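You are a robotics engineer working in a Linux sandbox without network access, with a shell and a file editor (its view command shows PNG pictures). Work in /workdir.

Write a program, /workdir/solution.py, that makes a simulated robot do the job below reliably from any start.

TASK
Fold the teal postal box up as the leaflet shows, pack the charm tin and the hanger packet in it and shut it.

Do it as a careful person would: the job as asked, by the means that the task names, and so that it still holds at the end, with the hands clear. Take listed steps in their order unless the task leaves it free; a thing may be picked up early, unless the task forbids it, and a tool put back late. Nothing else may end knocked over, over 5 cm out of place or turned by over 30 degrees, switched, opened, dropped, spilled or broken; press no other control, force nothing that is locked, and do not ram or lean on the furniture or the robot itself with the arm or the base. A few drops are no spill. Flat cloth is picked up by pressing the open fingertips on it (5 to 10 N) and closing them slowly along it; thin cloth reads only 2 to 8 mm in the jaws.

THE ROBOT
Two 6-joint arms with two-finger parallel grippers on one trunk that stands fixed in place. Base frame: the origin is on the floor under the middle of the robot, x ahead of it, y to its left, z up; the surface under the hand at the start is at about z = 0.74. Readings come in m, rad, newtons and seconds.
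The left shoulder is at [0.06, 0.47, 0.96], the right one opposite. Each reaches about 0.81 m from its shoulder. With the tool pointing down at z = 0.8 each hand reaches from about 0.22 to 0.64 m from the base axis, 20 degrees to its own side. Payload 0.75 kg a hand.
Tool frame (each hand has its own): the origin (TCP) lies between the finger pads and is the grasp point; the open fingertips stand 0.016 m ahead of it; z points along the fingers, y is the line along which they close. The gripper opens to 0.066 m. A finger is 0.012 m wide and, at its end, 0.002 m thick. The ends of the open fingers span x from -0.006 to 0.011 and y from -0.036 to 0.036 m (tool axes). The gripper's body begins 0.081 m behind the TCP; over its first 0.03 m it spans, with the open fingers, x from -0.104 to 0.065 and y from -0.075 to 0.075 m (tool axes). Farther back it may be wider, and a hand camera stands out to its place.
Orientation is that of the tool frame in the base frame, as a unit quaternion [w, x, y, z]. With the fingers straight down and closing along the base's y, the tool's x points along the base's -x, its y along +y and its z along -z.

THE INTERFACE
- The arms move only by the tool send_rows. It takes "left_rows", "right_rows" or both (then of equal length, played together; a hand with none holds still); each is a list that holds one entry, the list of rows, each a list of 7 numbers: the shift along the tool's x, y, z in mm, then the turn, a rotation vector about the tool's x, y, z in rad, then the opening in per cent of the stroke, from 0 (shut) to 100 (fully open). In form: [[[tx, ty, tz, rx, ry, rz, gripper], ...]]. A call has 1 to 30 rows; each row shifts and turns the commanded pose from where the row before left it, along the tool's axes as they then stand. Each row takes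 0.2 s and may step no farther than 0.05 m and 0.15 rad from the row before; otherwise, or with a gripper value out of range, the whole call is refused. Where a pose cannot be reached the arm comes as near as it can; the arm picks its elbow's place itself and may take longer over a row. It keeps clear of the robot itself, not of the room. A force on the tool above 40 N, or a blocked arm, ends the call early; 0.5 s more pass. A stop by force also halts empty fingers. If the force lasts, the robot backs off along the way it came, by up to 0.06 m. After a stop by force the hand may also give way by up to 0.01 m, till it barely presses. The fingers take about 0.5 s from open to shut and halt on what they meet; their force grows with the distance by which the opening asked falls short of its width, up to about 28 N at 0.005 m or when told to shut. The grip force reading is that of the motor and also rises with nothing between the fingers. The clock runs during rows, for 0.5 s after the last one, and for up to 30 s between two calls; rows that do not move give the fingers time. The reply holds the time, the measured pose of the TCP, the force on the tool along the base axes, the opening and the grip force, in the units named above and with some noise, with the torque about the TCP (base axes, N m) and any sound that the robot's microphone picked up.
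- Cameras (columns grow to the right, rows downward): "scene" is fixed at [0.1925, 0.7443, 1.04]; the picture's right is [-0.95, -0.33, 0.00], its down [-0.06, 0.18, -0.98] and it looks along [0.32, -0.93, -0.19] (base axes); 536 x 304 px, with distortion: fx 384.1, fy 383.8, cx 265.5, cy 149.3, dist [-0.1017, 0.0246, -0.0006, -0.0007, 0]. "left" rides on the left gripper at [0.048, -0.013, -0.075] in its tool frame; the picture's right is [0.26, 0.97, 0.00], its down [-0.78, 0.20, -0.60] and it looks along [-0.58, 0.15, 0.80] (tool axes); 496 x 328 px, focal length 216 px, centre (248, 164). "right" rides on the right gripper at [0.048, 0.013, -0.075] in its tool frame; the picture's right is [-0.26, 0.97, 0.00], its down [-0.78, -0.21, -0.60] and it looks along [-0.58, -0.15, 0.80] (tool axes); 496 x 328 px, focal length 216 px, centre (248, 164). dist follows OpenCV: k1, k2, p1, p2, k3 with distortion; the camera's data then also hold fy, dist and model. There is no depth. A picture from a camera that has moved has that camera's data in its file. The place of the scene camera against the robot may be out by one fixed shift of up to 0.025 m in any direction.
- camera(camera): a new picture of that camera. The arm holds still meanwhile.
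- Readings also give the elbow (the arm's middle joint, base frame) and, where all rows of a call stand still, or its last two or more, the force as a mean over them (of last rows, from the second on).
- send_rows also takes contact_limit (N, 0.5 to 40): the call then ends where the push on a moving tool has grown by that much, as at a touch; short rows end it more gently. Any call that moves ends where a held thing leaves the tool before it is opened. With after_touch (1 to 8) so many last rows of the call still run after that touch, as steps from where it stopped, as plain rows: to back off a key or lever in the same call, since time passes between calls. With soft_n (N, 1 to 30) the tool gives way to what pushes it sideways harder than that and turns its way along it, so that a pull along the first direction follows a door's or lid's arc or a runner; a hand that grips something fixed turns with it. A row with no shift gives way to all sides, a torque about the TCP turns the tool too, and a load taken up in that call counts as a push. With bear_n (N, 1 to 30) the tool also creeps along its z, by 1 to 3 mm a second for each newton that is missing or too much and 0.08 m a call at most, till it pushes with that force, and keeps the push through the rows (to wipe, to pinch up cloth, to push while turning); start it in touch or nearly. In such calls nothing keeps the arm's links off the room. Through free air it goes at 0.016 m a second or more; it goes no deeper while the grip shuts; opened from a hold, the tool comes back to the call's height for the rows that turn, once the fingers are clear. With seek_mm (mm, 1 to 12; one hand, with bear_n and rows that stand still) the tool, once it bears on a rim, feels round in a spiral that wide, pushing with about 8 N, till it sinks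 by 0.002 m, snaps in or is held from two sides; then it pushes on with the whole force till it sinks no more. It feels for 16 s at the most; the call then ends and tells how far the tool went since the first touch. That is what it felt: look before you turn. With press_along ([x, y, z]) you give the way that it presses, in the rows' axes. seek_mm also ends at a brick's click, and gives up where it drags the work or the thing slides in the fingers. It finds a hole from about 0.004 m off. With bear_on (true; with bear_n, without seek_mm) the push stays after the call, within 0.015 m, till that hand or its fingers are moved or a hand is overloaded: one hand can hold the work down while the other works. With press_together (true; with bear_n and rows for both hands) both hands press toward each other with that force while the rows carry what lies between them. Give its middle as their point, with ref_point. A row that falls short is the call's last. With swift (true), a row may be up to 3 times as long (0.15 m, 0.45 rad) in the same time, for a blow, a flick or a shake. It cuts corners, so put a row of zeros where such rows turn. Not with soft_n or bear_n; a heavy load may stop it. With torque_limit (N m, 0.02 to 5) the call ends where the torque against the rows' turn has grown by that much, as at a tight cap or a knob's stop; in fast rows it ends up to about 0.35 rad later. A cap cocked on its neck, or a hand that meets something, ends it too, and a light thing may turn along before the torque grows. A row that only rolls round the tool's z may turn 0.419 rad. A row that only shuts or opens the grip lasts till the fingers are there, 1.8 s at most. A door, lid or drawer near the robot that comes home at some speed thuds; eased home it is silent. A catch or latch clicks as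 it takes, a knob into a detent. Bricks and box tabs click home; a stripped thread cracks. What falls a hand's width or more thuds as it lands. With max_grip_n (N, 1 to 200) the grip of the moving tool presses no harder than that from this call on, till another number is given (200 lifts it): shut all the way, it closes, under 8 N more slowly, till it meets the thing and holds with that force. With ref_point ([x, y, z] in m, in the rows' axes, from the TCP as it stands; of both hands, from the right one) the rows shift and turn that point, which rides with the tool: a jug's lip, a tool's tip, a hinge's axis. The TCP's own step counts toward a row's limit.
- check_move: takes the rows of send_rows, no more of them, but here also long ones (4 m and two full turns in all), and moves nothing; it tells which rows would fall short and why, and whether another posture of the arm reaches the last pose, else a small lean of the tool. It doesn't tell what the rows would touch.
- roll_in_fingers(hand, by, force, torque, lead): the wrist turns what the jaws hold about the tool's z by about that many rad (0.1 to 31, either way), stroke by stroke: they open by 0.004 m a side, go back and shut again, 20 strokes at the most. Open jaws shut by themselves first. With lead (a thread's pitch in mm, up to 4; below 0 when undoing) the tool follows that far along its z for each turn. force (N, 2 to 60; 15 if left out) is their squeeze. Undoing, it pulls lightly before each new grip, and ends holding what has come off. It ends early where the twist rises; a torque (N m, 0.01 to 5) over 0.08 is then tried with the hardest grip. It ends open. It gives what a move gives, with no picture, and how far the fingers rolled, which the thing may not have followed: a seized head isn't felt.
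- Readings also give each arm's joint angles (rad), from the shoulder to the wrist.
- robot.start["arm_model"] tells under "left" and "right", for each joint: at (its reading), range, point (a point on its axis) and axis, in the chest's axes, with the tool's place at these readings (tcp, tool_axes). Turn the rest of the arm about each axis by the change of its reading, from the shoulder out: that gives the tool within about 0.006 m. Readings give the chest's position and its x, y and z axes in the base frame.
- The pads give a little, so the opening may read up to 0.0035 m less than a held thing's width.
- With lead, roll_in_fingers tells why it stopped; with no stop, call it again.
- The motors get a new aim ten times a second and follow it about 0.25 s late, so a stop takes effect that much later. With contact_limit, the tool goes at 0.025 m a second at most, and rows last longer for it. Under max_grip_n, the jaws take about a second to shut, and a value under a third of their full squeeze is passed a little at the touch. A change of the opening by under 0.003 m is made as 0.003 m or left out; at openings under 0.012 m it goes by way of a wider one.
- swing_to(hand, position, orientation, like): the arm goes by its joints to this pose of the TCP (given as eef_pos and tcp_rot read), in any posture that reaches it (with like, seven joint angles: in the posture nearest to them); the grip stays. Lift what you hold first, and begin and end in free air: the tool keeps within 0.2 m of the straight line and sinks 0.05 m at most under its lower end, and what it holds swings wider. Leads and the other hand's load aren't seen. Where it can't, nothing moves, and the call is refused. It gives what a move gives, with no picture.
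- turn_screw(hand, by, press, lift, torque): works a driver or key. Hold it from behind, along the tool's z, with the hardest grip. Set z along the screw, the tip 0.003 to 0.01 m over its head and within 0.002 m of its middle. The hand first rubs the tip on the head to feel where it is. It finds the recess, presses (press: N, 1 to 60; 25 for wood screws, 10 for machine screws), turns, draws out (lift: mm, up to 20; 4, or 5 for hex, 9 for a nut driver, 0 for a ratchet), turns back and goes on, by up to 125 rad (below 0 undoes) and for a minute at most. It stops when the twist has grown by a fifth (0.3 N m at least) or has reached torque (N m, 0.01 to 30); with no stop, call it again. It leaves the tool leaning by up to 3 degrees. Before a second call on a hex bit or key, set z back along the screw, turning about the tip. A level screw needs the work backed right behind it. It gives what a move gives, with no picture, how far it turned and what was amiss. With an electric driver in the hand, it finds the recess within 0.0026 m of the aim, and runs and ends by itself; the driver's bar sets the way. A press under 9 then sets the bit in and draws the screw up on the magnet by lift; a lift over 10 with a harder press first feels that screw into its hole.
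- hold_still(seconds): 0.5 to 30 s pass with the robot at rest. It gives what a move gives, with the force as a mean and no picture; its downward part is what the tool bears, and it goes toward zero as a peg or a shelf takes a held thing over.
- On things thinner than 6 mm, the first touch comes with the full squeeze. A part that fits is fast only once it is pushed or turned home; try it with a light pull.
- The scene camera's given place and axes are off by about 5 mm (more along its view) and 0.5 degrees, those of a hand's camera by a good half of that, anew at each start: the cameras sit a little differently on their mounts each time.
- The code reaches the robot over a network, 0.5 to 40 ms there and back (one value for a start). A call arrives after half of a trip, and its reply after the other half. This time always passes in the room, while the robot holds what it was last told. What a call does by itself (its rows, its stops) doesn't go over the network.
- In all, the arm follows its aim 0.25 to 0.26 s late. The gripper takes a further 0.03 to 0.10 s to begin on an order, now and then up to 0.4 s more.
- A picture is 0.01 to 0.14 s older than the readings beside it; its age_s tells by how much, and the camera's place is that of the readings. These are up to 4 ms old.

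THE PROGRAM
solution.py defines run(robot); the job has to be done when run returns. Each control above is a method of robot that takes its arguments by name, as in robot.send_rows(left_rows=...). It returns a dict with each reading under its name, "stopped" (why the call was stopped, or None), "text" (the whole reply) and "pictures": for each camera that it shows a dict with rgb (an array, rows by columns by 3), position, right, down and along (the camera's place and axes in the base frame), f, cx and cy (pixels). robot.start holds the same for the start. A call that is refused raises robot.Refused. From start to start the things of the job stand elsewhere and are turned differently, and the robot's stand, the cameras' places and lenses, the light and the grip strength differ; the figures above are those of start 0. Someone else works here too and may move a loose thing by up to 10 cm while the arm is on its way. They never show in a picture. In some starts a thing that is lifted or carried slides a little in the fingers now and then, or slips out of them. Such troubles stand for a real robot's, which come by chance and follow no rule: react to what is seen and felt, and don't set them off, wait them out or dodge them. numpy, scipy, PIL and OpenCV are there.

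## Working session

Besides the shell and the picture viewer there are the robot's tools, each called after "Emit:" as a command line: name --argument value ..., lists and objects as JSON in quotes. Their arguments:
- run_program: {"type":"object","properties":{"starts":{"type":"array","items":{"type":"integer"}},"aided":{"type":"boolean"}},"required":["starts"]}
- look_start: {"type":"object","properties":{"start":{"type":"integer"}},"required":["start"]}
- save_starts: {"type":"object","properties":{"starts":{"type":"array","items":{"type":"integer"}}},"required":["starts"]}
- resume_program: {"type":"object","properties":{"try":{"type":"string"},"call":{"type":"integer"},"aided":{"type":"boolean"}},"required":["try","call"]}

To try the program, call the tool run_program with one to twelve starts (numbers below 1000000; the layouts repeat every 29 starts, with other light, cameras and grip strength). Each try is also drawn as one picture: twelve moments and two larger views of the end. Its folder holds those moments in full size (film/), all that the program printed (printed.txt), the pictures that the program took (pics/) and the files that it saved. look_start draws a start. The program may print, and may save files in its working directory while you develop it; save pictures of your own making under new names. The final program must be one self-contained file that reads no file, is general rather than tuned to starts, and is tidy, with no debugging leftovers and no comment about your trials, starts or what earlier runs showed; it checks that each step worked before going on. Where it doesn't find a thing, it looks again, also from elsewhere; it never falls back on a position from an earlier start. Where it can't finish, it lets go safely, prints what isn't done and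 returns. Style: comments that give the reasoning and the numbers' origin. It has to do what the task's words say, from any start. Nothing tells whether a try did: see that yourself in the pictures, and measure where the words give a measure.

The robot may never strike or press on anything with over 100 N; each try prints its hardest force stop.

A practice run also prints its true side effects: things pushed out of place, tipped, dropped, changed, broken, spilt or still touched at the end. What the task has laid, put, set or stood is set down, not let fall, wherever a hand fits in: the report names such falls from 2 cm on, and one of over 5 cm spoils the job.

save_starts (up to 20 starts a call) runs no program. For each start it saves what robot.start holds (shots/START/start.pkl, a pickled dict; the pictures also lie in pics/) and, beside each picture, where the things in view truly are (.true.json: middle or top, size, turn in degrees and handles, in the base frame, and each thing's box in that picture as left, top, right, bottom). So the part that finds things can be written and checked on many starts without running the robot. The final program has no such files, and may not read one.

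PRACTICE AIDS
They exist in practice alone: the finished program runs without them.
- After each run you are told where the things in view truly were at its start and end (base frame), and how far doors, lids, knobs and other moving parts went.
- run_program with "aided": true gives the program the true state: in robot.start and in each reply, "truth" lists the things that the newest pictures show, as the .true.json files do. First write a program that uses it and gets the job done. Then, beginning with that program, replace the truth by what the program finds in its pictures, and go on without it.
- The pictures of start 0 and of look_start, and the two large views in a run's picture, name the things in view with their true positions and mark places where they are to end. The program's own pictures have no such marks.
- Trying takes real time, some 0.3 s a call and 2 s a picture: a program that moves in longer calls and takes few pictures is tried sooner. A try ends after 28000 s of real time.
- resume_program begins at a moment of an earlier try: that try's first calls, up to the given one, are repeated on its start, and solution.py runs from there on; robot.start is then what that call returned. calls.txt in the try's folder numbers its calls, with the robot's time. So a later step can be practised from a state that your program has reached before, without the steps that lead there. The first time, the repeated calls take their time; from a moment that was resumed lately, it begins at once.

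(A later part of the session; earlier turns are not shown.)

```bash
cd /workdir; cat src/e_room.py src/f_work.py src/i_look.py src/j_job.py
```

```text
# ---------------------------------------------------------------- room to move
LIMITS = np.array([[-3.05, -1.82, 0.035, -3.05, 0.2, -3.05], [3.05, 1.22, 3.1, 3.05, 2.2, 3.05]])
STAND = 0.165, 0.835


def hand_points(pose, width):
    return pose[0] + np.vstack([BODY_SKIN, finger_skin(width)]) @ pose[1].T


def gap_to_box(points, box, skip=()):
    gaps = [1.0]
    for name, (R, t) in box.frames().items():
        if name in skip:
            continue
        panel, q = PANELS[name], (points - t) @ R
        aside = (q @ panel.normals.T - (panel.normals * panel.corners).sum(1)).max(1)
        gaps.append(np.hypot(np.maximum(aside, 0), q[:, 2]).min() - CARD / 2)
    return min(gaps)


def gap_to_stand(points):
    return np.maximum(points[:, 0] - STAND[0], points[:, 2] - STAND[1]).min()


def joint_margin(hand, pose):
    """Least distance of a joint from its end in rad; a nearly stretched arm counts as one at its end."""
    q, reach = ik(hand, *pose)
    return min((q - LIMITS[0]).min(), (LIMITS[1] - q).min(), (UPPER + FORE - reach) * 10)


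def gap_between(points, others):
    return cKDTree(others).query(points)[0].min()


def touching(box, name, point, R, width, sides):
    """The tool pose in which these fingers touch the panel's outer face, their tip over point (u, v)."""
    panel, (A, t) = PANELS[name], box.frames()[name]
    p = tip_pose(box.on(name, *point), R, width, sides[0] if len(sides) == 1 else 0)[0]
    q = (p + finger_skin(width, sides, 0.0015) @ R.T - t) @ A
    over = (q @ panel.normals.T <= (panel.normals * panel.corners).sum(1)).all(1)
    return p - A[:, 2] * (q[over, 2].max() + CARD / 2), R


# ---------------------------------------------------------------- what all steps share
class Work:
    def __init__(self, rig):
        self.rig, self.things = rig, things_to_pack()
        self.box = self.site = self.carried = None
        self.middle = 0.0

    def orient(self, yaw):
        """Fix which arm works at the lid and which at the front; everything after this is mirror-symmetric."""
        self.flip = 1 if np.cos(yaw) > 0 else -1
        self.lid_hand, self.front_hand = HANDS[::self.flip]
        self.far, self.near = "RL"[::self.flip]

    def at(self, a, v, w):
        return self.box.at(self.flip * a, v, w)

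    def dir(self, a, v, w=0):
        return self.box.dir(self.flip * a, v, w)

    def local(self, p):
        return self.box.local(p) * [self.flip, 1, 1]

    def stance(self, lean_a, lean_v, camera):
        """Fingers down, the wrist leaning by these degrees along a and v, the camera facing this way (a, v)."""
        return frame(-self.dir(np.tan(np.radians(lean_a)), np.tan(np.radians(lean_v)), 1), x=self.dir(*camera))

    def other(self, hand):
        return HANDS[hand == "left"]

    def own(self, hand):
        return self.dir(0, 1 if hand == self.lid_hand else -1)

    def lower_finger(self, R):
        return (int(np.sign(R[:, 1] @ self.dir(0, 1))),)

    def flat_panels(self):
        frames = self.box.frames()
        return [n for n, (R, t) in frames.items() if (t + PANELS[n].corners @ R.T)[:, 2].max() < TABLE + 0.008]

    def rolled(self):
        return self.box["front"] > 80 and self.box["top"] + self.box["inner"] > 160

    def placed(self, x, lid_y):
        """The box as it is, lying along y with its floor's middle at x and lid_y toward the lid's hand."""
        box = self.box.copy()
        box.x[[0, 1, 5]] = x, self.middle + self.flip * lid_y, np.pi * (self.flip < 0)
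        return box

    def room(self, hand, pose, width=0.0):
        """How much room the arm has in this pose, in m; a joint's margin of 0.1 rad counts as 0.01 m."""
        asked = fk(hand, ik(hand, *pose)[0] - self.rig.eyes.offsets(hand))
        points = hand_points(pose, width)
        low = points[points[:, 2] < TABLE + 0.04]
        return min(joint_margin(hand, asked) / 10, gap_to_stand(hand_points(asked, width)) - 0.017, gap_to_stand(points),
                   self.site.gap_to_leaflet(points),
                   *(t.gap(low) for t in self.things if len(low) and t.place is not None and t is not self.carried))

    def clearance(self, hand, stages, touches=(), others=None):
        """The least room over the stages (pose, box, opening): to joint ends, stand, table, box and the other hand's points."""
        least = np.inf
        for (a, _, _), (b, _, _) in zip(stages, stages[1:]):
            poses = [between(a, b, s) for s in np.linspace(0, 1, 6)]
            jump = np.abs(np.diff([ik(hand, *pose)[0] for pose in poses], axis=0)).max()
            least = min(least, (1 - jump) / 10, *(joint_margin(hand, pose) / 10 for pose in poses))
        for pose, box, width in stages:
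            if least < -0.01:
                break
            body, fingers = (pose[0] + part @ pose[1].T for part in (BODY_SKIN, finger_skin(width)))
            least = min(least, self.room(hand, pose, width), body[:, 2].min() - TABLE - 0.005)
            if least > -0.01:
                least = min(least, gap_to_box(body, box) - 0.005, gap_to_box(fingers, box, touches) + 0.002)
            if least > -0.01 and others is not None:
                least = min(least, others.query(np.vstack([body, fingers]))[0].min() - 0.015)
        return least

    def choose(self, options, judge, enough=0.01):
        """The first option that leaves enough room, else the one that leaves most."""
        best = -np.inf, None
        for option in options:
            score = judge(option)
            if score > best[0]:
                best = score, option
            if score >= enough:
                break
        self.chosen(*best)
        if best[0] < -0.006:
            raise Setback("no room for the hand")
        return best[1]

    def chosen(self, score, option):
        pass

    def note(self, tag, hands=HANDS):
        pass

    def aside(self, hand, pose):
        """A waiting place on the arm's own side, clear of the box and the leaflet."""
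        p, R = pose
        side = -SIGN[hand]
        p = vec(np.clip(p[0], 0.33, 0.42), self.middle + side * max(0.16, side * (p[1] - self.middle)), max(p[2], TABLE + 0.12))
        while gap_to_box(hand_points((p, R), STROKE), self.box) < 0.02:
            p = p + Z * 0.01
        return p - self.site.leaflet[1] * max(0, 0.03 - self.site.gap_to_leaflet(hand_points((p, R), STROKE))), R

    def withdraw(self, *hands):
        """Straight up out of the box, then toward the arm's own side."""
        rig, ways = self.rig, {}
        for h in hands:
            rig.arms[h].push = np.zeros(3)
            p, R = rig.arms[h].aim
            up = p + Z * max(0, TABLE + 0.08 - p[2])
            waiting = self.aside(h, (up, R))
            ways[h] = [(p + (up - p) * 0.1, R), (up, R), waiting if joint_margin(h, waiting) > 0.05 else (up + Z * 0.04, R)]
        rig.move(ways)

    def approach(self, poses, widths):
        """From the arm's own side to just over these poses; the other hand gets out of the way."""
        rig = self.rig
        waiting = {h: self.aside(h, poses.get(h, rig.arms[h].aim)) for h in HANDS}
        rig.travel(waiting, widths, max_grip_n=200)
        rig.move({h: (vec(p[0], p[1], max(p[2] + 0.02, TABLE + 0.08)), R) for h, (p, R) in poses.items()})
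        self.glance(poses)

    def recover(self):
        """Let go of whatever is held or pressed and get the hands clear."""
        rig = self.rig
        for _ in range(3):
            try:
                for h in HANDS:
                    rig.arms[h].aim, rig.arms[h].push = (rig.pose(h)[0], rig.arms[h].aim[1]), np.zeros(3)
                    if rig.width(h) > rig.arms[h].width + 0.0015:
                        rig.grip(h, min(rig.width(h) + 0.025, STROKE))
                rig.move({h: (arm.aim[0] - arm.aim[1][:, 2] * 0.02, arm.aim[1]) for h, arm in rig.arms.items()}, 0.005)
                self.withdraw(*HANDS)
                break
            except Stopped:
                continue
        self.carried = None

    def press(self, hand, point, R, width, force):
        """Come down on point, feel its true height and bear on it."""
        rig, arm = self.rig, self.rig.arms[hand]
        drop = lowest(R, width) - lowest_of_tip(R)
        rig.move({hand: tip_pose(point + Z * (drop + 0.005), R)}, 0.012, widths={hand: width})
        rig.settle(hand, tries=1)
        rig.move({hand: tip_pose(point + Z * (drop - 0.003), R)}, 0.003)
        rig.bear({hand: -Z * min(force, 9)})
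        arm.push = -Z * force
        rig.move({hand: (arm.aim[0] + Z * min(rig.error(hand)[2], 0.004), R)}, rows=2)

    def release(self, hand, rise=0.03):
        arm = self.rig.arms[hand]
        arm.push = np.zeros(3)
        self.rig.move({hand: (arm.aim[0] + Z * 0.004, arm.aim[1])}, rows=2)
        self.rig.move({hand: (arm.aim[0] + Z * rise, arm.aim[1])})

    def hold(self, hand, pose, force):
        self.press(hand, tip_of(pose), pose[1], 0.0, force)

    def plan_hold(self, hand, places, stages, touches=None):
        """Where and how this hand bears on a flat panel, clear of the box in all its states and of the other hand."""
        own = 1 if hand == self.lid_hand else -1
        boxes = [box for _, box, _ in stages]
        others = cKDTree(np.vstack([hand_points(pose, width) for pose, _, width in stages]))

        def pose_of(option):
            place, lean_v, lean_a, camera = option
            R = self.stance(lean_a, own * lean_v, (np.sin(np.radians(camera)), own * np.cos(np.radians(camera))))
            return tip_pose(self.at(*place, 2.8), R)

        def judge(option):
            return self.clearance(hand, [(pose_of(option), box, 0.0) for box in boxes], touches or self.flat_panels(), others)

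        return pose_of(self.choose(product(places, (35, 25, 45, 15), (0, 15, -15), (-90, 90, 0, -45, 45, 180)), judge, 0.004))


# ---------------------------------------------------------------- looking
class Looking(Work):
    def views(self, cameras):
        views = [self.rig.look(camera) for camera in cameras]
        for view in views:
            self.rig.eyes.mask(view)
        return views

    def overview(self):
        """Pictures of the whole table from over the leaflet's top."""
        views = []
        for tilt, width in ((-20, STROKE), (-5, 0.03), (10, STROKE), (25, STROKE)):
            self.rig.travel({h: (vec(0.30, -SIGN[h] * 0.17, 1.06), rot(Y, -tilt) @ DOWN) for h in HANDS}, dict.fromkeys(HANDS, width))
            views += self.views(HANDS)
        return views + self.views(["scene"])

    def look_pose(self, hand, target, toward, distance, heading=0.0):
        """The camera this far from target, which it sees 12 degrees off the fingers' line, clear of the fingers."""
        R = frame(-toward, y=rot(Z, heading) @ Y) @ ry(np.radians(12))
        return target + unit(toward) * distance - R @ self.rig.eyes.mount(hand)[0], R

    def close_views(self, hand):
        """Eight pictures of the blank from low down in unlike postures, which tell the joints' offsets apart."""
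        rig, random, side, views = self.rig, np.random.default_rng(0), -SIGN[hand], []
        rig.travel({self.other(hand): (vec(0.28, -side * 0.3, 1.06), DOWN)})
        for _ in range(400):
            target = self.box.at(0, 42, 0) + vec(*random.uniform(-0.06, 0.06, 2), 0)
            toward = vec(random.uniform(-0.7, 0.4), side * random.uniform(-0.1, 0.9), 1)
            pose = self.look_pose(hand, target, toward, random.uniform(0.17, 0.28), -side * random.uniform(-20, 130))
            if len(views) < 8 and joint_margin(hand, pose) > 0.2 and all(
                    self.room(hand, step, STROKE) > 0.012 and step[0][2] > TABLE + 0.075 for step in rig.route(hand, pose)[::-1]):
                rig.travel({hand: pose}, {hand: STROKE})
                views += self.views([hand])
        return views

    def survey(self):
        """Find the blank, the table and the things, and calibrate arms and cameras on the blank's known outline."""
        rig, eyes = self.rig, self.rig.eyes
        views = self.overview()
        for hand in HANDS:
            eyes.fit_mount(hand, [view for view in views if view.camera == hand])
        for _ in range(3):
            for view in views:
                eyes.mask(view)
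            self.box = eyes.fit(views, search_blank(views)[1], spread(0.02, 5), (25, 18, 12, 8), (0.004, 0.02), True)
            self.box = eyes.fit(views, self.box, spread(0.02, 5), learn=True)
            if self.box.match > 0.7:
                self.site = Site(views, self.box)
                close = self.close_views("left") + self.close_views("right")
                self.box = eyes.fit(views + close, self.box, spread(0.02, 5), (18, 12, 8, 5, 3, 2, 2), learn=True)
                self.surveyed(views + close)
                if self.box.match > 0.85:
                    self.site = Site(views, self.box)
                    for thing in self.things:
                        self.search(thing, views[:-1])
                    return
            eyes.x = eyes.mean.copy()
            views = self.overview()
        raise Unfinished("finding the blank")

    def search(self, thing, views, near=None, half=(0.24, 0.5), least=0.6):
        def allowed(points):
            return self.site.inside(points) > -0.01

        floor = TABLE + (CARD if near is not None and self.packed(thing) else 0)
        score, place, turn = search_thing(thing, views, (0.42, 0) if near is None else near, half, allowed, floor)
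        if score > least:
            thing.place, thing.turn = place, turn
        self.searched(thing, score, place, turn)
        return score > least

    def find(self, thing):
        """Make sure that the thing's place is known."""
        if thing.place is None and not self.search(thing, self.overview()[:-1], least=0.5):
            raise Setback("the %s isn't to be seen" % thing.name)
        return thing

    def spot(self, thing, hand):
        """The thing's place as the hand over it sees it."""
        views = self.views([hand])
        if not self.search(thing, views, thing.place, 0.03, 0.5):
            thing.place = None
            raise Setback("the %s isn't where it was" % thing.name)

    def look_round(self):
        views = []
        for ahead, toward in ((0.03, (-0.45, 0.5)), (-0.03, (0.1, 0.45))):
            target = self.box.at(0, 35, 15) + X * ahead
            poses = {}
            for h in HANDS:
                options = [self.look_pose(h, target, vec(toward[0] - back, -SIGN[h] * toward[1], 1), 0.30) for back in np.arange(0, 0.8, 0.1)]
                poses[h] = max(options, key=lambda pose: min(self.room(h, pose, STROKE), 0.015))
            self.rig.travel(poses, dict.fromkeys(HANDS, STROKE))
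            views += self.views(HANDS)
        return views + self.views(["scene"])

    def inspect(self):
        self.look_round()

    def glance(self, hands):
        self.views(hands)


# ---------------------------------------------------------------- the whole job
class Unfinished(Exception):
    """The job can't be finished."""


class Job(Looking, Folding, Sliding, Packing):
    def achieve(self, what, done, step, tries=4, enough=None):
        """Repeat step, looking at the box after each go, until done."""
        for _ in range(tries):
            if done():
                return
            try:
                step()
            except Setback as setback:
                print("%s: %s" % (what, setback))
                self.recover()
            self.inspect()
        if not (enough or done)():
            raise Unfinished(what)

    def clear(self, stages):
        for thing in self.things:
            def out_of_the_way():
                return thing.place is not None and (self.packed(thing) and self.rolled()
                                                    or self.in_the_way(thing.outline(thing.place, thing.turn), stages).max() < 0)
            self.achieve("moving the %s aside" % thing.name, out_of_the_way, lambda: self.park(self.find(thing), stages), 6)

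    def bring(self, x, lid_y, within=0.01):
        """Slide the box to where the arms reach what the next step needs."""
        def off():
            goal = self.placed(x, lid_y)
            return max(np.linalg.norm((goal.x - self.box.x)[:2] * [1, 0.6]) / within, abs(wrap(goal.x[5] - self.box.x[5])) / 0.07)

        def step():
            goal = self.placed(x, lid_y)
            self.clear(self.way_to(goal))
            (self.drag if self.handles() else self.slide)(self.placed(x, lid_y))

        self.achieve("sliding the box into reach", lambda: off() < 1, step, 9, lambda: off() < 2.5)
        self.clear([self.box])

    def fold(self, what, done, place, step, **options):
        def placed_step():
            self.bring(*place)
            step()
        self.achieve("folding " + what, done, placed_step, **options)

    def settle_on_a_place(self):
        """Choose which arm takes the lid, and where along y the fingers have table under them all round the box."""
        self.orient(self.box.x[5])

        def margin(middle):
            self.middle = middle
            fingers = [self.placed(x, 0).at(self.flip * a, v, 0) for x, a, v in
                       ((0.345, 125, 0), (0.396, -125, 0), (0.38, 0, -148), (0.396, 60, 235), (0.396, 104, 171))]
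            return min(self.site.inside(np.array(fingers)).min(), 0.025) - abs(middle) / 10

        self.middle = max(np.linspace(-0.1, 0.1, 21), key=margin)

    def work(self):
        def side_is_up(tag, least=86):
            return self.box["side" + tag] > least or self.box["fear" + tag] > 45

        def leaf_is(name, least):
            return lambda: self.box[name] > least or self.box["back"] > 15

        self.fold("the lid", lambda: self.box["lid"] + self.box["back"] > 6.5, (0.345, 0), self.set_lid, tries=6)
        for tag, x in ((self.far, 0.345), (self.near, 0.418)):
            self.fold("a side", lambda: side_is_up(tag), (x, 0), lambda: self.fold_side(tag), enough=lambda: side_is_up(tag, 78))
        for end, tag in product(("fear", "bear"), (self.far, self.near)):
            self.fold("an ear", lambda: 70 < self.box[end + tag] < 112, (0.384, 0, 0.012), lambda: self.fold_ear(end, tag))
        self.fold("the front wall", lambda: self.box["front"] > 40, (0.378, 0, 0.025), self.raise_front)
        self.fold("the inner wall", self.rolled, (0.378, 0, 0.03), self.roll_over)
        for tag, x in ((self.far, 0.362), (self.near, 0.395)):
            self.fold("a wing", leaf_is("wing" + tag, 89), (x, -0.06, 0.012), lambda: self.fold_leaf("wing" + tag),
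                      enough=leaf_is("wing" + tag, 85))
        self.fold("the flap", leaf_is("flap", 55), (0.385, -0.06, 0.02), lambda: self.fold_leaf("flap", 120))
        self.fold("the back wall", lambda: self.box["back"] > 15, (0.385, -0.06, 0.02), self.raise_back)
        for thing in self.things:
            self.achieve("packing the " + thing.name, lambda: self.packed(thing), lambda: self.pack(self.find(thing)), 8)
        self.fold("the lid shut", lambda: self.box["back"] > 78 and self.box["back"] + self.box["lid"] > 172, (0.385, -0.06, 0.025), self.shut)
```

```bash
cd /workdir; cat src/c_see.py src/z_dev.py
```

```text
# ---------------------------------------------------------------- pictures
def sample(image, xy):
    return ndimage.map_coordinates(image, [xy[..., 1], xy[..., 0]], order=1, cval=np.nan)


class View:
    """One picture with the readings that belong to it."""

    def __init__(self, camera, picture, reading):
        self.camera = camera
        self.rgb = np.asarray(picture["rgb"])
        self.size = self.rgb.shape[1::-1]
        self.focal = vec(picture["f"], picture.get("fy", picture["f"]))
        self.centre = vec(picture["cx"], picture["cy"])
        self.dist = np.asarray(picture.get("dist", np.zeros(5)), float)
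        axes = np.column_stack([picture["right"], picture["down"], picture["along"]])
        self.given = np.array(picture["position"], float), Rotation.from_matrix(axes).as_matrix()
        self.arms = {h: (np.array(reading[h + "_eef_pos"]), from_quat(reading[h + "_tcp_rot"]),
                         np.delete(reading[h + "_joint angles"], 2), reading[h + "_grip_width"]) for h in HANDS}
        self.smooth = smooth = cv2.GaussianBlur(self.rgb.astype(np.float32), (0, 0), 0.6)
        self.light = smooth.sum(-1)
        self.teal = (smooth[..., 1] + 0.5 * smooth[..., 2] - 1.5 * smooth[..., 0]) / (self.light + 30)
        self.t, self.R = self.given
        self.slip = np.zeros(6)

    def project(self, points, t=None, R=None):
        q = (points - (self.t if t is None else t)) @ (self.R if R is None else R)
        xy = q[..., :2] / np.maximum(q[..., 2:], 1e-3)
        if self.dist.any():
            k1, k2, p1, p2, _ = self.dist
            x, y = xy[..., 0], xy[..., 1]
            r2 = np.minimum(x * x + y * y, 1.5)
            k = 1 + k1 * r2 + k2 * r2 * r2
            xy = np.stack([x * k + 2 * p1 * x * y + p2 * (r2 + 2 * x * x),
                           y * k + p1 * (r2 + 2 * y * y) + 2 * p2 * x * y], -1)
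        return xy * self.focal + self.centre

    def rays(self, pixels):
        seen = (np.asarray(pixels, float) - self.centre) / self.focal
        xy = seen
        for _ in range(5 if self.dist.any() else 0):
            r2 = (xy * xy).sum(-1, keepdims=True)
            xy = seen / (1 + self.dist[0] * r2 + self.dist[1] * r2 * r2)
        return np.concatenate([xy, np.ones_like(xy[..., :1])], -1) @ self.R.T

    def on_plane(self, pixels, z):
        d = self.rays(pixels)
        return self.t + d * ((z - self.t[2]) / np.minimum(d[..., 2:], -1e-6))


def nominal_mount(hand):
    s = -SIGN[hand]
    along = unit(vec(-0.5762, s * 0.153, 0.8028))
    right = vec(s * 0.2563, 0.9666, 0)
    right = unit(right - along * (right @ along))
    return vec(0.048, -s * 0.0125, -0.075), np.column_stack([right, np.cross(along, right), along])


def find_step(image, xy, normal, reach, usable=None, rising=False):
    """Strongest fall of image along each normal within reach px: offset, size, level before and after."""
    ks = np.arange(-reach - 2.0, reach + 2.01, 0.5)
    line = xy[:, None] + normal[:, None] * ks[None, :, None]
    values = sample(image, line) * (-1 if rising else 1)
    if usable is not None:
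        values[~(sample(usable, line) > 0.99)] = np.nan
    fall = np.nan_to_num(values[:, :-8] - values[:, 8:])
    j = (fall * (1 - 0.25 * np.abs(ks[4:-4]) / reach)).argmax(1)
    part = np.take_along_axis(values, j[:, None] + np.arange(9), 1)
    size = np.nan_to_num(part[:, 0] - part[:, -1])
    share = np.clip((part - part[:, -1:]) / np.maximum(size, 1e-6)[:, None], 0, 1)
    offset = ks[j] + 0.5 * (share.sum(1) - 0.5)
    size[np.isnan(offset)] = 0
    return np.nan_to_num(offset), size, np.nan_to_num(part[:, 0]), np.nan_to_num(part[:, -1])


class Eyes:
    """Joint offsets and camera mounts of this start, and the fit of the box model to pictures."""
    ARM = {"left": 0, "right": 12}
    SCENE, COUNT = 24, 30

    def __init__(self):
        self.x, self.mean = np.zeros((2, self.COUNT))
        arm = np.r_[np.radians([2, 1, 1, 5, 2, 3]), [0.003] * 3, [0.004] * 3]
        self.info = np.diag(1 / np.r_[arm, arm, [0.015] * 3, [0.008] * 3] ** 2)

    def offsets(self, hand):
        return self.x[self.ARM[hand]:][:6]

    def mount(self, hand):
        t, R = nominal_mount(hand)
        x = self.x[self.ARM[hand] + 6:][:6]
        return t + x[:3], expm(x[3:]) @ R

    def true_pose(self, hand, p, R, q):
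        p0, R0 = fk(hand, q)
        p1, R1 = fk(hand, q + self.offsets(hand))
        turn = R1 @ R0.T
        return p1 + turn @ (p - p0), turn @ R

    def place(self, view):
        """Set the view's camera pose; return how it shifts and turns with each unknown (6 x COUNT)."""
        J = np.zeros((6, self.COUNT))
        if view.camera == "scene":
            x = self.x[self.SCENE:]
            t, R = view.given[0] + x[:3], expm(x[3:]) @ view.given[1]
            J[:, self.SCENE:] = np.eye(6)
        else:
            h, i = view.camera, self.ARM[view.camera]
            p, Rt = self.true_pose(h, *view.arms[h][:3])
            tm, Rm = self.mount(h)
            t, R = p + Rt @ tm, Rt @ Rm
            _, _, axes, points = fk(h, view.arms[h][2] + self.offsets(h), True)
            J[:3, i:i + 6], J[3:, i:i + 6] = np.cross(axes, t - points).T, axes.T
            J[:3, i + 6:i + 9], J[3:, i + 9:i + 12] = Rt, Rt
        view.t, view.R = t + view.slip[:3], expm(view.slip[3:]) @ R
        return J

    def mask(self, view):
        """1 where the picture isn't covered by the robot's own fingers or hands."""
        self.place(view)
        free = np.ones(view.rgb.shape[:2], np.float32)
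        for h in HANDS:
            p, R = self.true_pose(h, *view.arms[h][:3])
            parts = [finger(view.arms[h][3], s, True) for s in (-1, 1)]
            if h != view.camera:
                parts += HAND_BODY
            for part in parts:
                if h == view.camera:
                    tm, Rm = self.mount(h)
                    hulls = [view.project(part[k], tm, Rm) for k in (slice(0, 8), slice(4, 12), slice(8, 16))]
                    grow = 3
                else:
                    world = p + part @ R.T
                    if ((world - view.t) @ view.R[:, 2]).min() < 0.01:
                        continue
                    hulls, grow = [view.project(world)], 5
                for xy in hulls:
                    hull = cv2.convexHull(np.clip(xy, -5000, 5000).round().astype(np.int32))
                    cv2.fillConvexPoly(free, hull, 0)
                    cv2.polylines(free, [hull], True, 0, grow)
        view.free = free

    def fit_mount(self, hand, views):
        """The fingers' dark outline tells where the camera sits on its hand."""
        i = self.ARM[hand] + 6
        prior = np.diag(self.info)[i:i + 6].copy()
        for reach in (16, 10, 6, 4, 3, 3):
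            t, R = self.mount(hand)
            rows, errors = [], []
            for view in views:
                bright = np.log(view.light + 30)
                for side in (-1, 1):
                    corners = finger(view.arms[hand][3], side)
                    xy = view.project(corners, t, R)
                    hull = cv2.convexHull(xy.astype(np.float32), returnPoints=False)[:, 0]
                    for a, b in np.sort(np.column_stack([hull, np.roll(hull, -1)])):
                        if a > 3 or np.linalg.norm(xy[a] - xy[b]) < 5:
                            continue
                        s = np.linspace(0.25, 0.75, 4) if b < 4 else np.linspace(0.03, 0.85, 10)
                        points = corners[a] + np.outer(s, corners[b] - corners[a])
                        n = unit((xy[b] - xy[a])[::-1] * [1, -1])
                        n = np.tile(n * np.sign(n @ (xy[a] - xy.mean(0))), (len(s), 1))
                        at = view.project(points, t, R)
                        rough, size, _, _ = find_step(bright, at, n, reach, rising=True)
                        fine = find_step(view.light, at + n * rough[:, None], n, 1, rising=True)[0]
                        g = pixel_gradient(view, points, n, t, R)
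                        rows.append(-np.hstack([g, np.cross(points - t, g)])[size > 0.6])
                        errors.append((rough + fine)[size > 0.6])
            A, e = np.vstack(rows), np.concatenate(errors)
            step = np.zeros(6)
            for _ in range(6):
                w = 1 / (1 + ((e - A @ step) / max(0.5, reach / 5)) ** 2) / len(views) / 0.3
                H = (A.T * w) @ A
                step = np.linalg.solve(H + np.diag(prior), (A.T * w) @ e - prior * self.x[i:i + 6])
            self.x[i:i + 6] += step
        self.info[i:i + 6, i:i + 6] += H
        self.mean[i:i + 6] = self.x[i:i + 6]

    def outline(self, view, box, reach):
        """Compare the box's outline with the picture: offsets in px and their derivatives."""
        frames = box.frames()
        Rs = np.array([f[0] for f in frames.values()])[EDGE_PANEL]
        ts = np.array([f[1] for f in frames.values()])[EDGE_PANEL]
        mid = ts + np.einsum("nij,nj->ni", Rs, EDGE_POINT)
        along = np.einsum("nij,nj->ni", Rs, EDGE_ALONG)
        out = np.einsum("nij,nj->ni", Rs, EDGE_OUT)
        across = np.cross(mid - view.t, along)
        across *= np.sign((across * out).sum(1))[:, None]
        across /= np.linalg.norm(across, axis=1)[:, None]
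        points = mid + Rs[:, :, 2] * (np.sign((across * Rs[:, :, 2]).sum(1)) * CARD / 2)[:, None]
        depth = (points - view.t) @ view.R[:, 2]
        xy = view.project(points)
        k = np.flatnonzero((depth > 0.02) & (xy > 2).all(1) & (xy < np.array(view.size) - 3).all(1))
        k = k[sample(view.free, xy[k]) > 0.99]
        n = (view.project(points[k] + along[k] * 1e-3) - xy[k])[:, ::-1] * [1, -1]
        n /= np.linalg.norm(n, axis=1)[:, None] + 1e-12
        n *= np.sign(((view.project(points[k] + across[k] * 1e-3) - xy[k]) * n).sum(1))[:, None]
        clear = np.ones(len(k), bool)
        for gap in (1.0, 3.5):
            clear &= cast(frames, view.t, view.rays(xy[k] + n * gap))[0] < 0
        k, n = k[clear], n[clear]
        offset, size, inside, outside = find_step(view.teal, xy[k], n, reach, view.free)
        good = (size > 0.15) & (inside > 0.1) & (outside < 0.05)
        expected = len(k)
        k, n, offset = k[good], n[good], offset[good]
        g = pixel_gradient(view, points[k], n, view.t, view.R)
        by_camera = -np.hstack([g, np.cross(points[k] - view.t, g)])
        by_box = np.zeros((len(k), len(box.x)))
        by_box[:, :3], by_box[:, 3:6] = g, np.cross(points[k] - box.x[:3], g)
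        for j, name in enumerate(HINGES):
            R, t = frames[name]
            lever = points[k] - (t + R @ PANELS[name].hinge)
            by_box[:, 6 + j] = np.cross(lever, g) @ (R @ PANELS[name].axis) * MOVES[EDGE_PANEL[k], j]
        view.edges = xy[k], n, offset, expected
        return offset, by_camera, by_box

    def fit(self, views, box, spread, reaches=(8, 5, 3, 2, 2), slip=(0.0005, 0.0015), learn=False):
        """Fit box (and, with learn, the calibration) to the views; spread: the prior's sigmas for box.x."""
        start, start_x = box.x.copy(), (self.mean if learn else self.x).copy()
        box = box.copy()
        nb, nc = len(box.x), self.COUNT
        prior = np.zeros((nb + nc + 6 * len(views),) * 2)
        prior[:nb, :nb] = np.diag(1 / np.asarray(spread) ** 2)
        prior[nb:nb + nc, nb:nb + nc] = self.info * (1 if learn else 1e6)
        prior[nb + nc:, nb + nc:] = np.diag(np.tile(np.repeat(1 / np.square(slip), 3), len(views)))
        for view in views:
            self.mask(view)
        for reach in reaches:
            blocks, errors = [], []
            for i, view in enumerate(views):
                J = self.place(view)
                e, by_camera, by_box = self.outline(view, box, reach)
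                A = np.zeros((len(e), len(prior)))
                A[:, :nb], A[:, nb:nb + nc] = by_box, by_camera @ J
                A[:, nb + nc + 6 * i:][:, :6] = by_camera
                blocks.append(A)
                errors.append(e)
            A, e = np.vstack(blocks), np.concatenate(errors)
            now = np.concatenate([box.x - start, self.x - start_x] + [view.slip for view in views])
            step = np.zeros(len(prior))
            for scale in np.array([1.5, 1, 0.6, 0.4, 0.3]) * max(reach, 2):
                w = 1 / (1 + ((e - A @ step) / scale) ** 2) ** 2
                H = (A.T * w) @ A + prior
                step = np.linalg.solve(H, (A.T * w) @ e - prior @ now)
            box.x += step[:nb]
            self.x += step[nb:nb + nc]
            for i, view in enumerate(views):
                view.slip = view.slip + step[nb + nc + 6 * i:][:6]
        cov = np.linalg.inv(H)
        box.sigma = np.sqrt(np.diag(cov)[:nb])
        for view in views:
            self.place(view)
            view.matched = int((np.abs(self.outline(view, box, 2)[0]) < 1.2).sum())
            view.expected = view.edges[3]
        box.match = sum(v.matched for v in views) / max(1, sum(v.expected for v in views))
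        return box


def pixel_gradient(view, points, normals, t, R):
    """How many px each point's image moves along its normal for a metre of the point's motion."""
    base = view.project(points, t, R)
    return np.column_stack([((view.project(points + d * 1e-4, t, R) - base) * normals).sum(1) for d in np.eye(3)]) * 1e4


def spread(shift=0.003, yaw=1.0, others=0.01, **creases):
    """Prior sigmas: metres for the place on the table, degrees for yaw and creases."""
    return np.r_[shift, shift, 1e-4, 1e-3, 1e-3, np.radians([yaw] + [creases.get(n, others) for n in HINGES])]


import pickle, time
CHEAT = True
_print = print
def print(*a):
    _print(*a)
    if 'runs' in os.getcwd(): log('!!', *a)
LOUD = [1]; STEPS = [999]
def draw(view, box, scale=2, name=None, gamma=0.8, crop=None):
    im = cv2.resize((255 * (view.rgb[..., ::-1] / 255.) ** gamma).astype('u1'), None, fx=scale, fy=scale, interpolation=cv2.INTER_CUBIC)
    if box is not None:
        fr = box.frames()
        Rs = np.array([f[0] for f in fr.values()])[EDGE_PANEL]; ts = np.array([f[1] for f in fr.values()])[EDGE_PANEL]
        P = ts + np.einsum("nij,nj->ni", Rs, EDGE_POINT)
        vis = cast(fr, view.t, P - view.t)[1] > 1 - 0.006 / np.linalg.norm(P - view.t, axis=1)
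        vis &= (P - view.t) @ view.R[:, 2] > 0.01
        for q in view.project(P[vis]): cv2.circle(im, tuple(np.clip((q + .5) * scale, -1e4, 1e4).astype(int)), 1, (0, 0, 255), -1)
    if name: cv2.imwrite(name, im)
    return im
TRUTH_NAMES = {'right side': 'sideR', 'left side': 'sideL', 'right front ear': 'fearR', 'left front ear': 'fearL', 'right back ear': 'bearR', 'left back ear': 'bearL',
  'front wall': 'front', 'wall top': 'top', 'inner wall': 'inner', 'back wall': 'back', 'lid': 'lid', 'lid flap': 'flap', 'right lid wing': 'wingR', 'left lid wing': 'wingL'}
def truth_box(truth, old=None):
    T = {t['name']: t for t in truth or []}
    b = T.get('teal postal box')
    box = old.copy() if old is not None else Box(0, 0, 0)
    if b:
        box.x[:2] = b['centre'][:2]; box.x[5] = np.radians(b['yaw']); box.tilt = b.get('tilt'); box.z = b['centre'][2]
    box.seen = []
    for k, n in TRUTH_NAMES.items():
        if 'teal postal box ' + k in T: box[n] = T['teal postal box ' + k]['now']; box.seen.append(n)
    return box
import os, copy
np.set_printoptions(precision=1, suppress=True, linewidth=200)
class DevRig(Rig):
    """counts calls, keeps truth, saves checkpoints for resume_program"""
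    def __init__(self, robot):
        self.n = 0; self.truth = robot.start.get('truth'); self.views = []; self.tb = None; self.things = {}
        Rig.__init__(self, robot)
    def call(self, name, **args):
        self.n += 1
        r = getattr(self.robot, name)(**args)
        self.truth = r.get('truth', self.truth)
        if self.truth: self.tb = truth_box(self.truth, self.tb); self.things.update({t['name']: t for t in self.truth if 'box' not in t['name']})
        if name != 'camera':
            with open('log.pkl', 'ab') as f:
                pickle.dump((self.n, {k: v for k, v in r.items() if k not in ('pictures', 'truth')}, plain(self.arms)), f)
            ex = [l for l in r['text'].split('\n') if not l.startswith(('left_', 'right_', 'chest', 'time_s')) and 'joints allow' not in l and 'stops so far' not in l]
            if ex or r['stopped']: log('  #%d' % self.n, [e[:150] for e in ex])
        return r
    def look(self, camera):
        r = self.call("camera", camera=camera)
        rd = {k: v for k, v in self.reading.items() if k not in ('pictures', 'truth')}
        pickle.dump((camera, r['pictures'][camera], rd, self.eyes.x.copy(), None if self.tb is None else self.tb.x), open('v%04d.pkl' % self.n, 'wb'))
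        v = View(camera, r['pictures'][camera], self.reading); v.n = self.n
        return v
    def followed(self, hand, k):
        if k % 3 == 0 and LOUD[0] > 1: self.look(hand); log('     k%d #%d e%s push%s' % (k, self.n, self.error(hand) * 1e3, self.arms[hand].push.round()), delta(self))
    def checkpoint(self, tag, **extra):
        d = {k: v for k, v in self.__dict__.items() if k not in ('robot', 'reading', 'views')}
        pickle.dump((plain(d), plain(extra)), open('ck_%s.pkl' % tag, 'wb'))
    def restore(self, path):
        d, extra = pickle.load(open('/workdir/runs/' + path, 'rb'))
        self.__dict__.update(unplain(d))
        for a in self.arms.values():
            for k, v in Arm(a.hand).__dict__.items(): a.__dict__.setdefault(k, v)
        return unplain(extra)
def plain(o):
    if isinstance(o, dict): return {k: plain(v) for k, v in o.items()}
    if isinstance(o, (list, tuple)): return type(o)(plain(v) for v in o)
    if type(o).__name__ in globals() and hasattr(o, '__dict__') and not isinstance(o, type): return {'__cls__': type(o).__name__, 'd': plain(o.__dict__)}
    return o
def unplain(o):
    if isinstance(o, dict):
        if '__cls__' in o:
            x = object.__new__(globals()[o['__cls__']]); x.__dict__.update(unplain(o['d'])); return x
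        return {k: unplain(v) for k, v in o.items()}
    if isinstance(o, (list, tuple)): return type(o)(unplain(v) for v in o)
    return o
class DevJob(Job):
    def note(self, tag, hands=HANDS):
        if not LOUD[0]: return
        g = self.rig
        if LOUD[0] > 1: g.look(hands[0])
        out = '%-7s#%d' % (tag, g.n)
        for h in hands:
            A = rz(self.box.x[5]) * [self.flip, 1, 1]
            out += ' %s %s e%s F%s' % ('F' if h == self.front_hand else 'L', self.local(tip_of(g.pose(h))), g.error(h) @ A * 1e3, (g.force(h) @ A).round().astype(int))
        log(out, delta(g) if LOUD[0] > 1 else '')
    def chosen(self, score, option):
        log('  chose', option, '%.3f' % score)
    def surveyed(self, views):
        log('surveyed', self.box, '%.2f' % self.box.match, '| true', self.rig.tb, [v.matched * 10 // max(1, v.expected) for v in views])
        log('  site', [(round(float(a), 2), round(np.degrees(np.arctan2(n[1], n[0]))), round(float(d), 3)) for a, n, d in self.site.edges + [self.site.leaflet]])
    def searched(self, thing, score, place, turn):
        t = self.rig.things.get(thing.name)
        log('  %s #%d %.2f' % (thing.name, self.rig.n, score), place[:2] * 1e3, '%.0f' % np.degrees(turn), '' if t is None else 'err %s %.0f z%.3f' % ((place[:2] - t['centre'][:2]) * 1e3, t['yaw'] % 180, t['centre'][2]))
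    def look_round(self):
        vs = Job.look_round(self)
        with open('looks.pkl', 'ab') as f: pickle.dump(([v.n for v in vs], self.box.x.copy(), None if self.rig.tb is None else self.rig.tb.x.copy()), f)
        return vs
    def glance(self, hands):
        n = self.rig.n + 1; Job.glance(self, hands)
        with open('glances.pkl', 'ab') as f: pickle.dump((list(range(n, self.rig.n + 1)), self.box.x.copy(), None if self.rig.tb is None else self.rig.tb.x.copy()), f)
    def inspect(self):
        if CHEAT:
            vs = self.look_round(); self.box = self.box.copy(); self.box.x[5:] = self.rig.tb.x[5:]; self.box.x[:2] = self.rig.tb.x[:2]
            self.box = self.rig.eyes.fit(vs, self.box, spread(0.004, 1.5)); log('  fit', (self.box.x[:2] - self.rig.tb.x[:2]) * 1e3, '%.1f m%.2f' % (np.degrees(self.box.x[5] - self.rig.tb.x[5]), self.box.match))
        else: Job.inspect(self)
        log('  inspect #%d' % self.rig.n, delta(self.rig) if self.rig.tb is not None else self.box)
        self.save('%d' % self.rig.n)
    def achieve(self, what, done, step, *a, **k):
        def loud():
            log('==', what, '#%d' % self.rig.n); STEPS[0] -= 1
            if STEPS[0] < 0: raise Unfinished('dev limit')
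            step()
        Job.achieve(self, what, done, loud, *a, **k)
    def save(self, tag):
        self.rig.checkpoint(tag, **{k: v for k, v in self.__dict__.items() if k != 'rig'})
def log(*a):
    with open('log.txt', 'a') as f: f.write(' '.join(str(x) for x in a).replace('np.float64', '') + '\n')
def whole(robot, path=None):
    if path: g, j = resume(robot, path)
    else: g = DevRig(robot); j = DevJob(g)
    try:
        if not path: j.survey(); j.settle_on_a_place(); log('middle', j.middle, 'flip', j.flip); j.save('%d' % g.n)
        j.work(); print('DONE')
    except Unfinished as u: print('UNFINISHED', u)
def resume(robot, path):
    g = DevRig(robot); j = DevJob(g); j.__dict__.update(g.restore(path))
    return g, j
def delta(g):
    """what changed in the truth since it was last printed"""
    b = g.tb
    if b is None: return ''
    old = getattr(g, 'said', Box(0, 0, 0)); out = ''
    if np.abs(b.x[:2] - old.x[:2]).max() > 0.0015 or abs(np.sin(b.x[5] - old.x[5])) > 0.02: out = '(%.3f %.3f %.0f) ' % (*b.x[:2], np.degrees(b.x[5])); old.x[:6] = b.x[:6]
    for n in HINGES:
        if abs(b[n] - old[n]) > 1.2: out += '%s=%.0f ' % (n, b[n]); old[n] = b[n]
    g.said = old
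    return out + ('tilt%s' % b.tilt if getattr(b, 'tilt', 0) else '')
```

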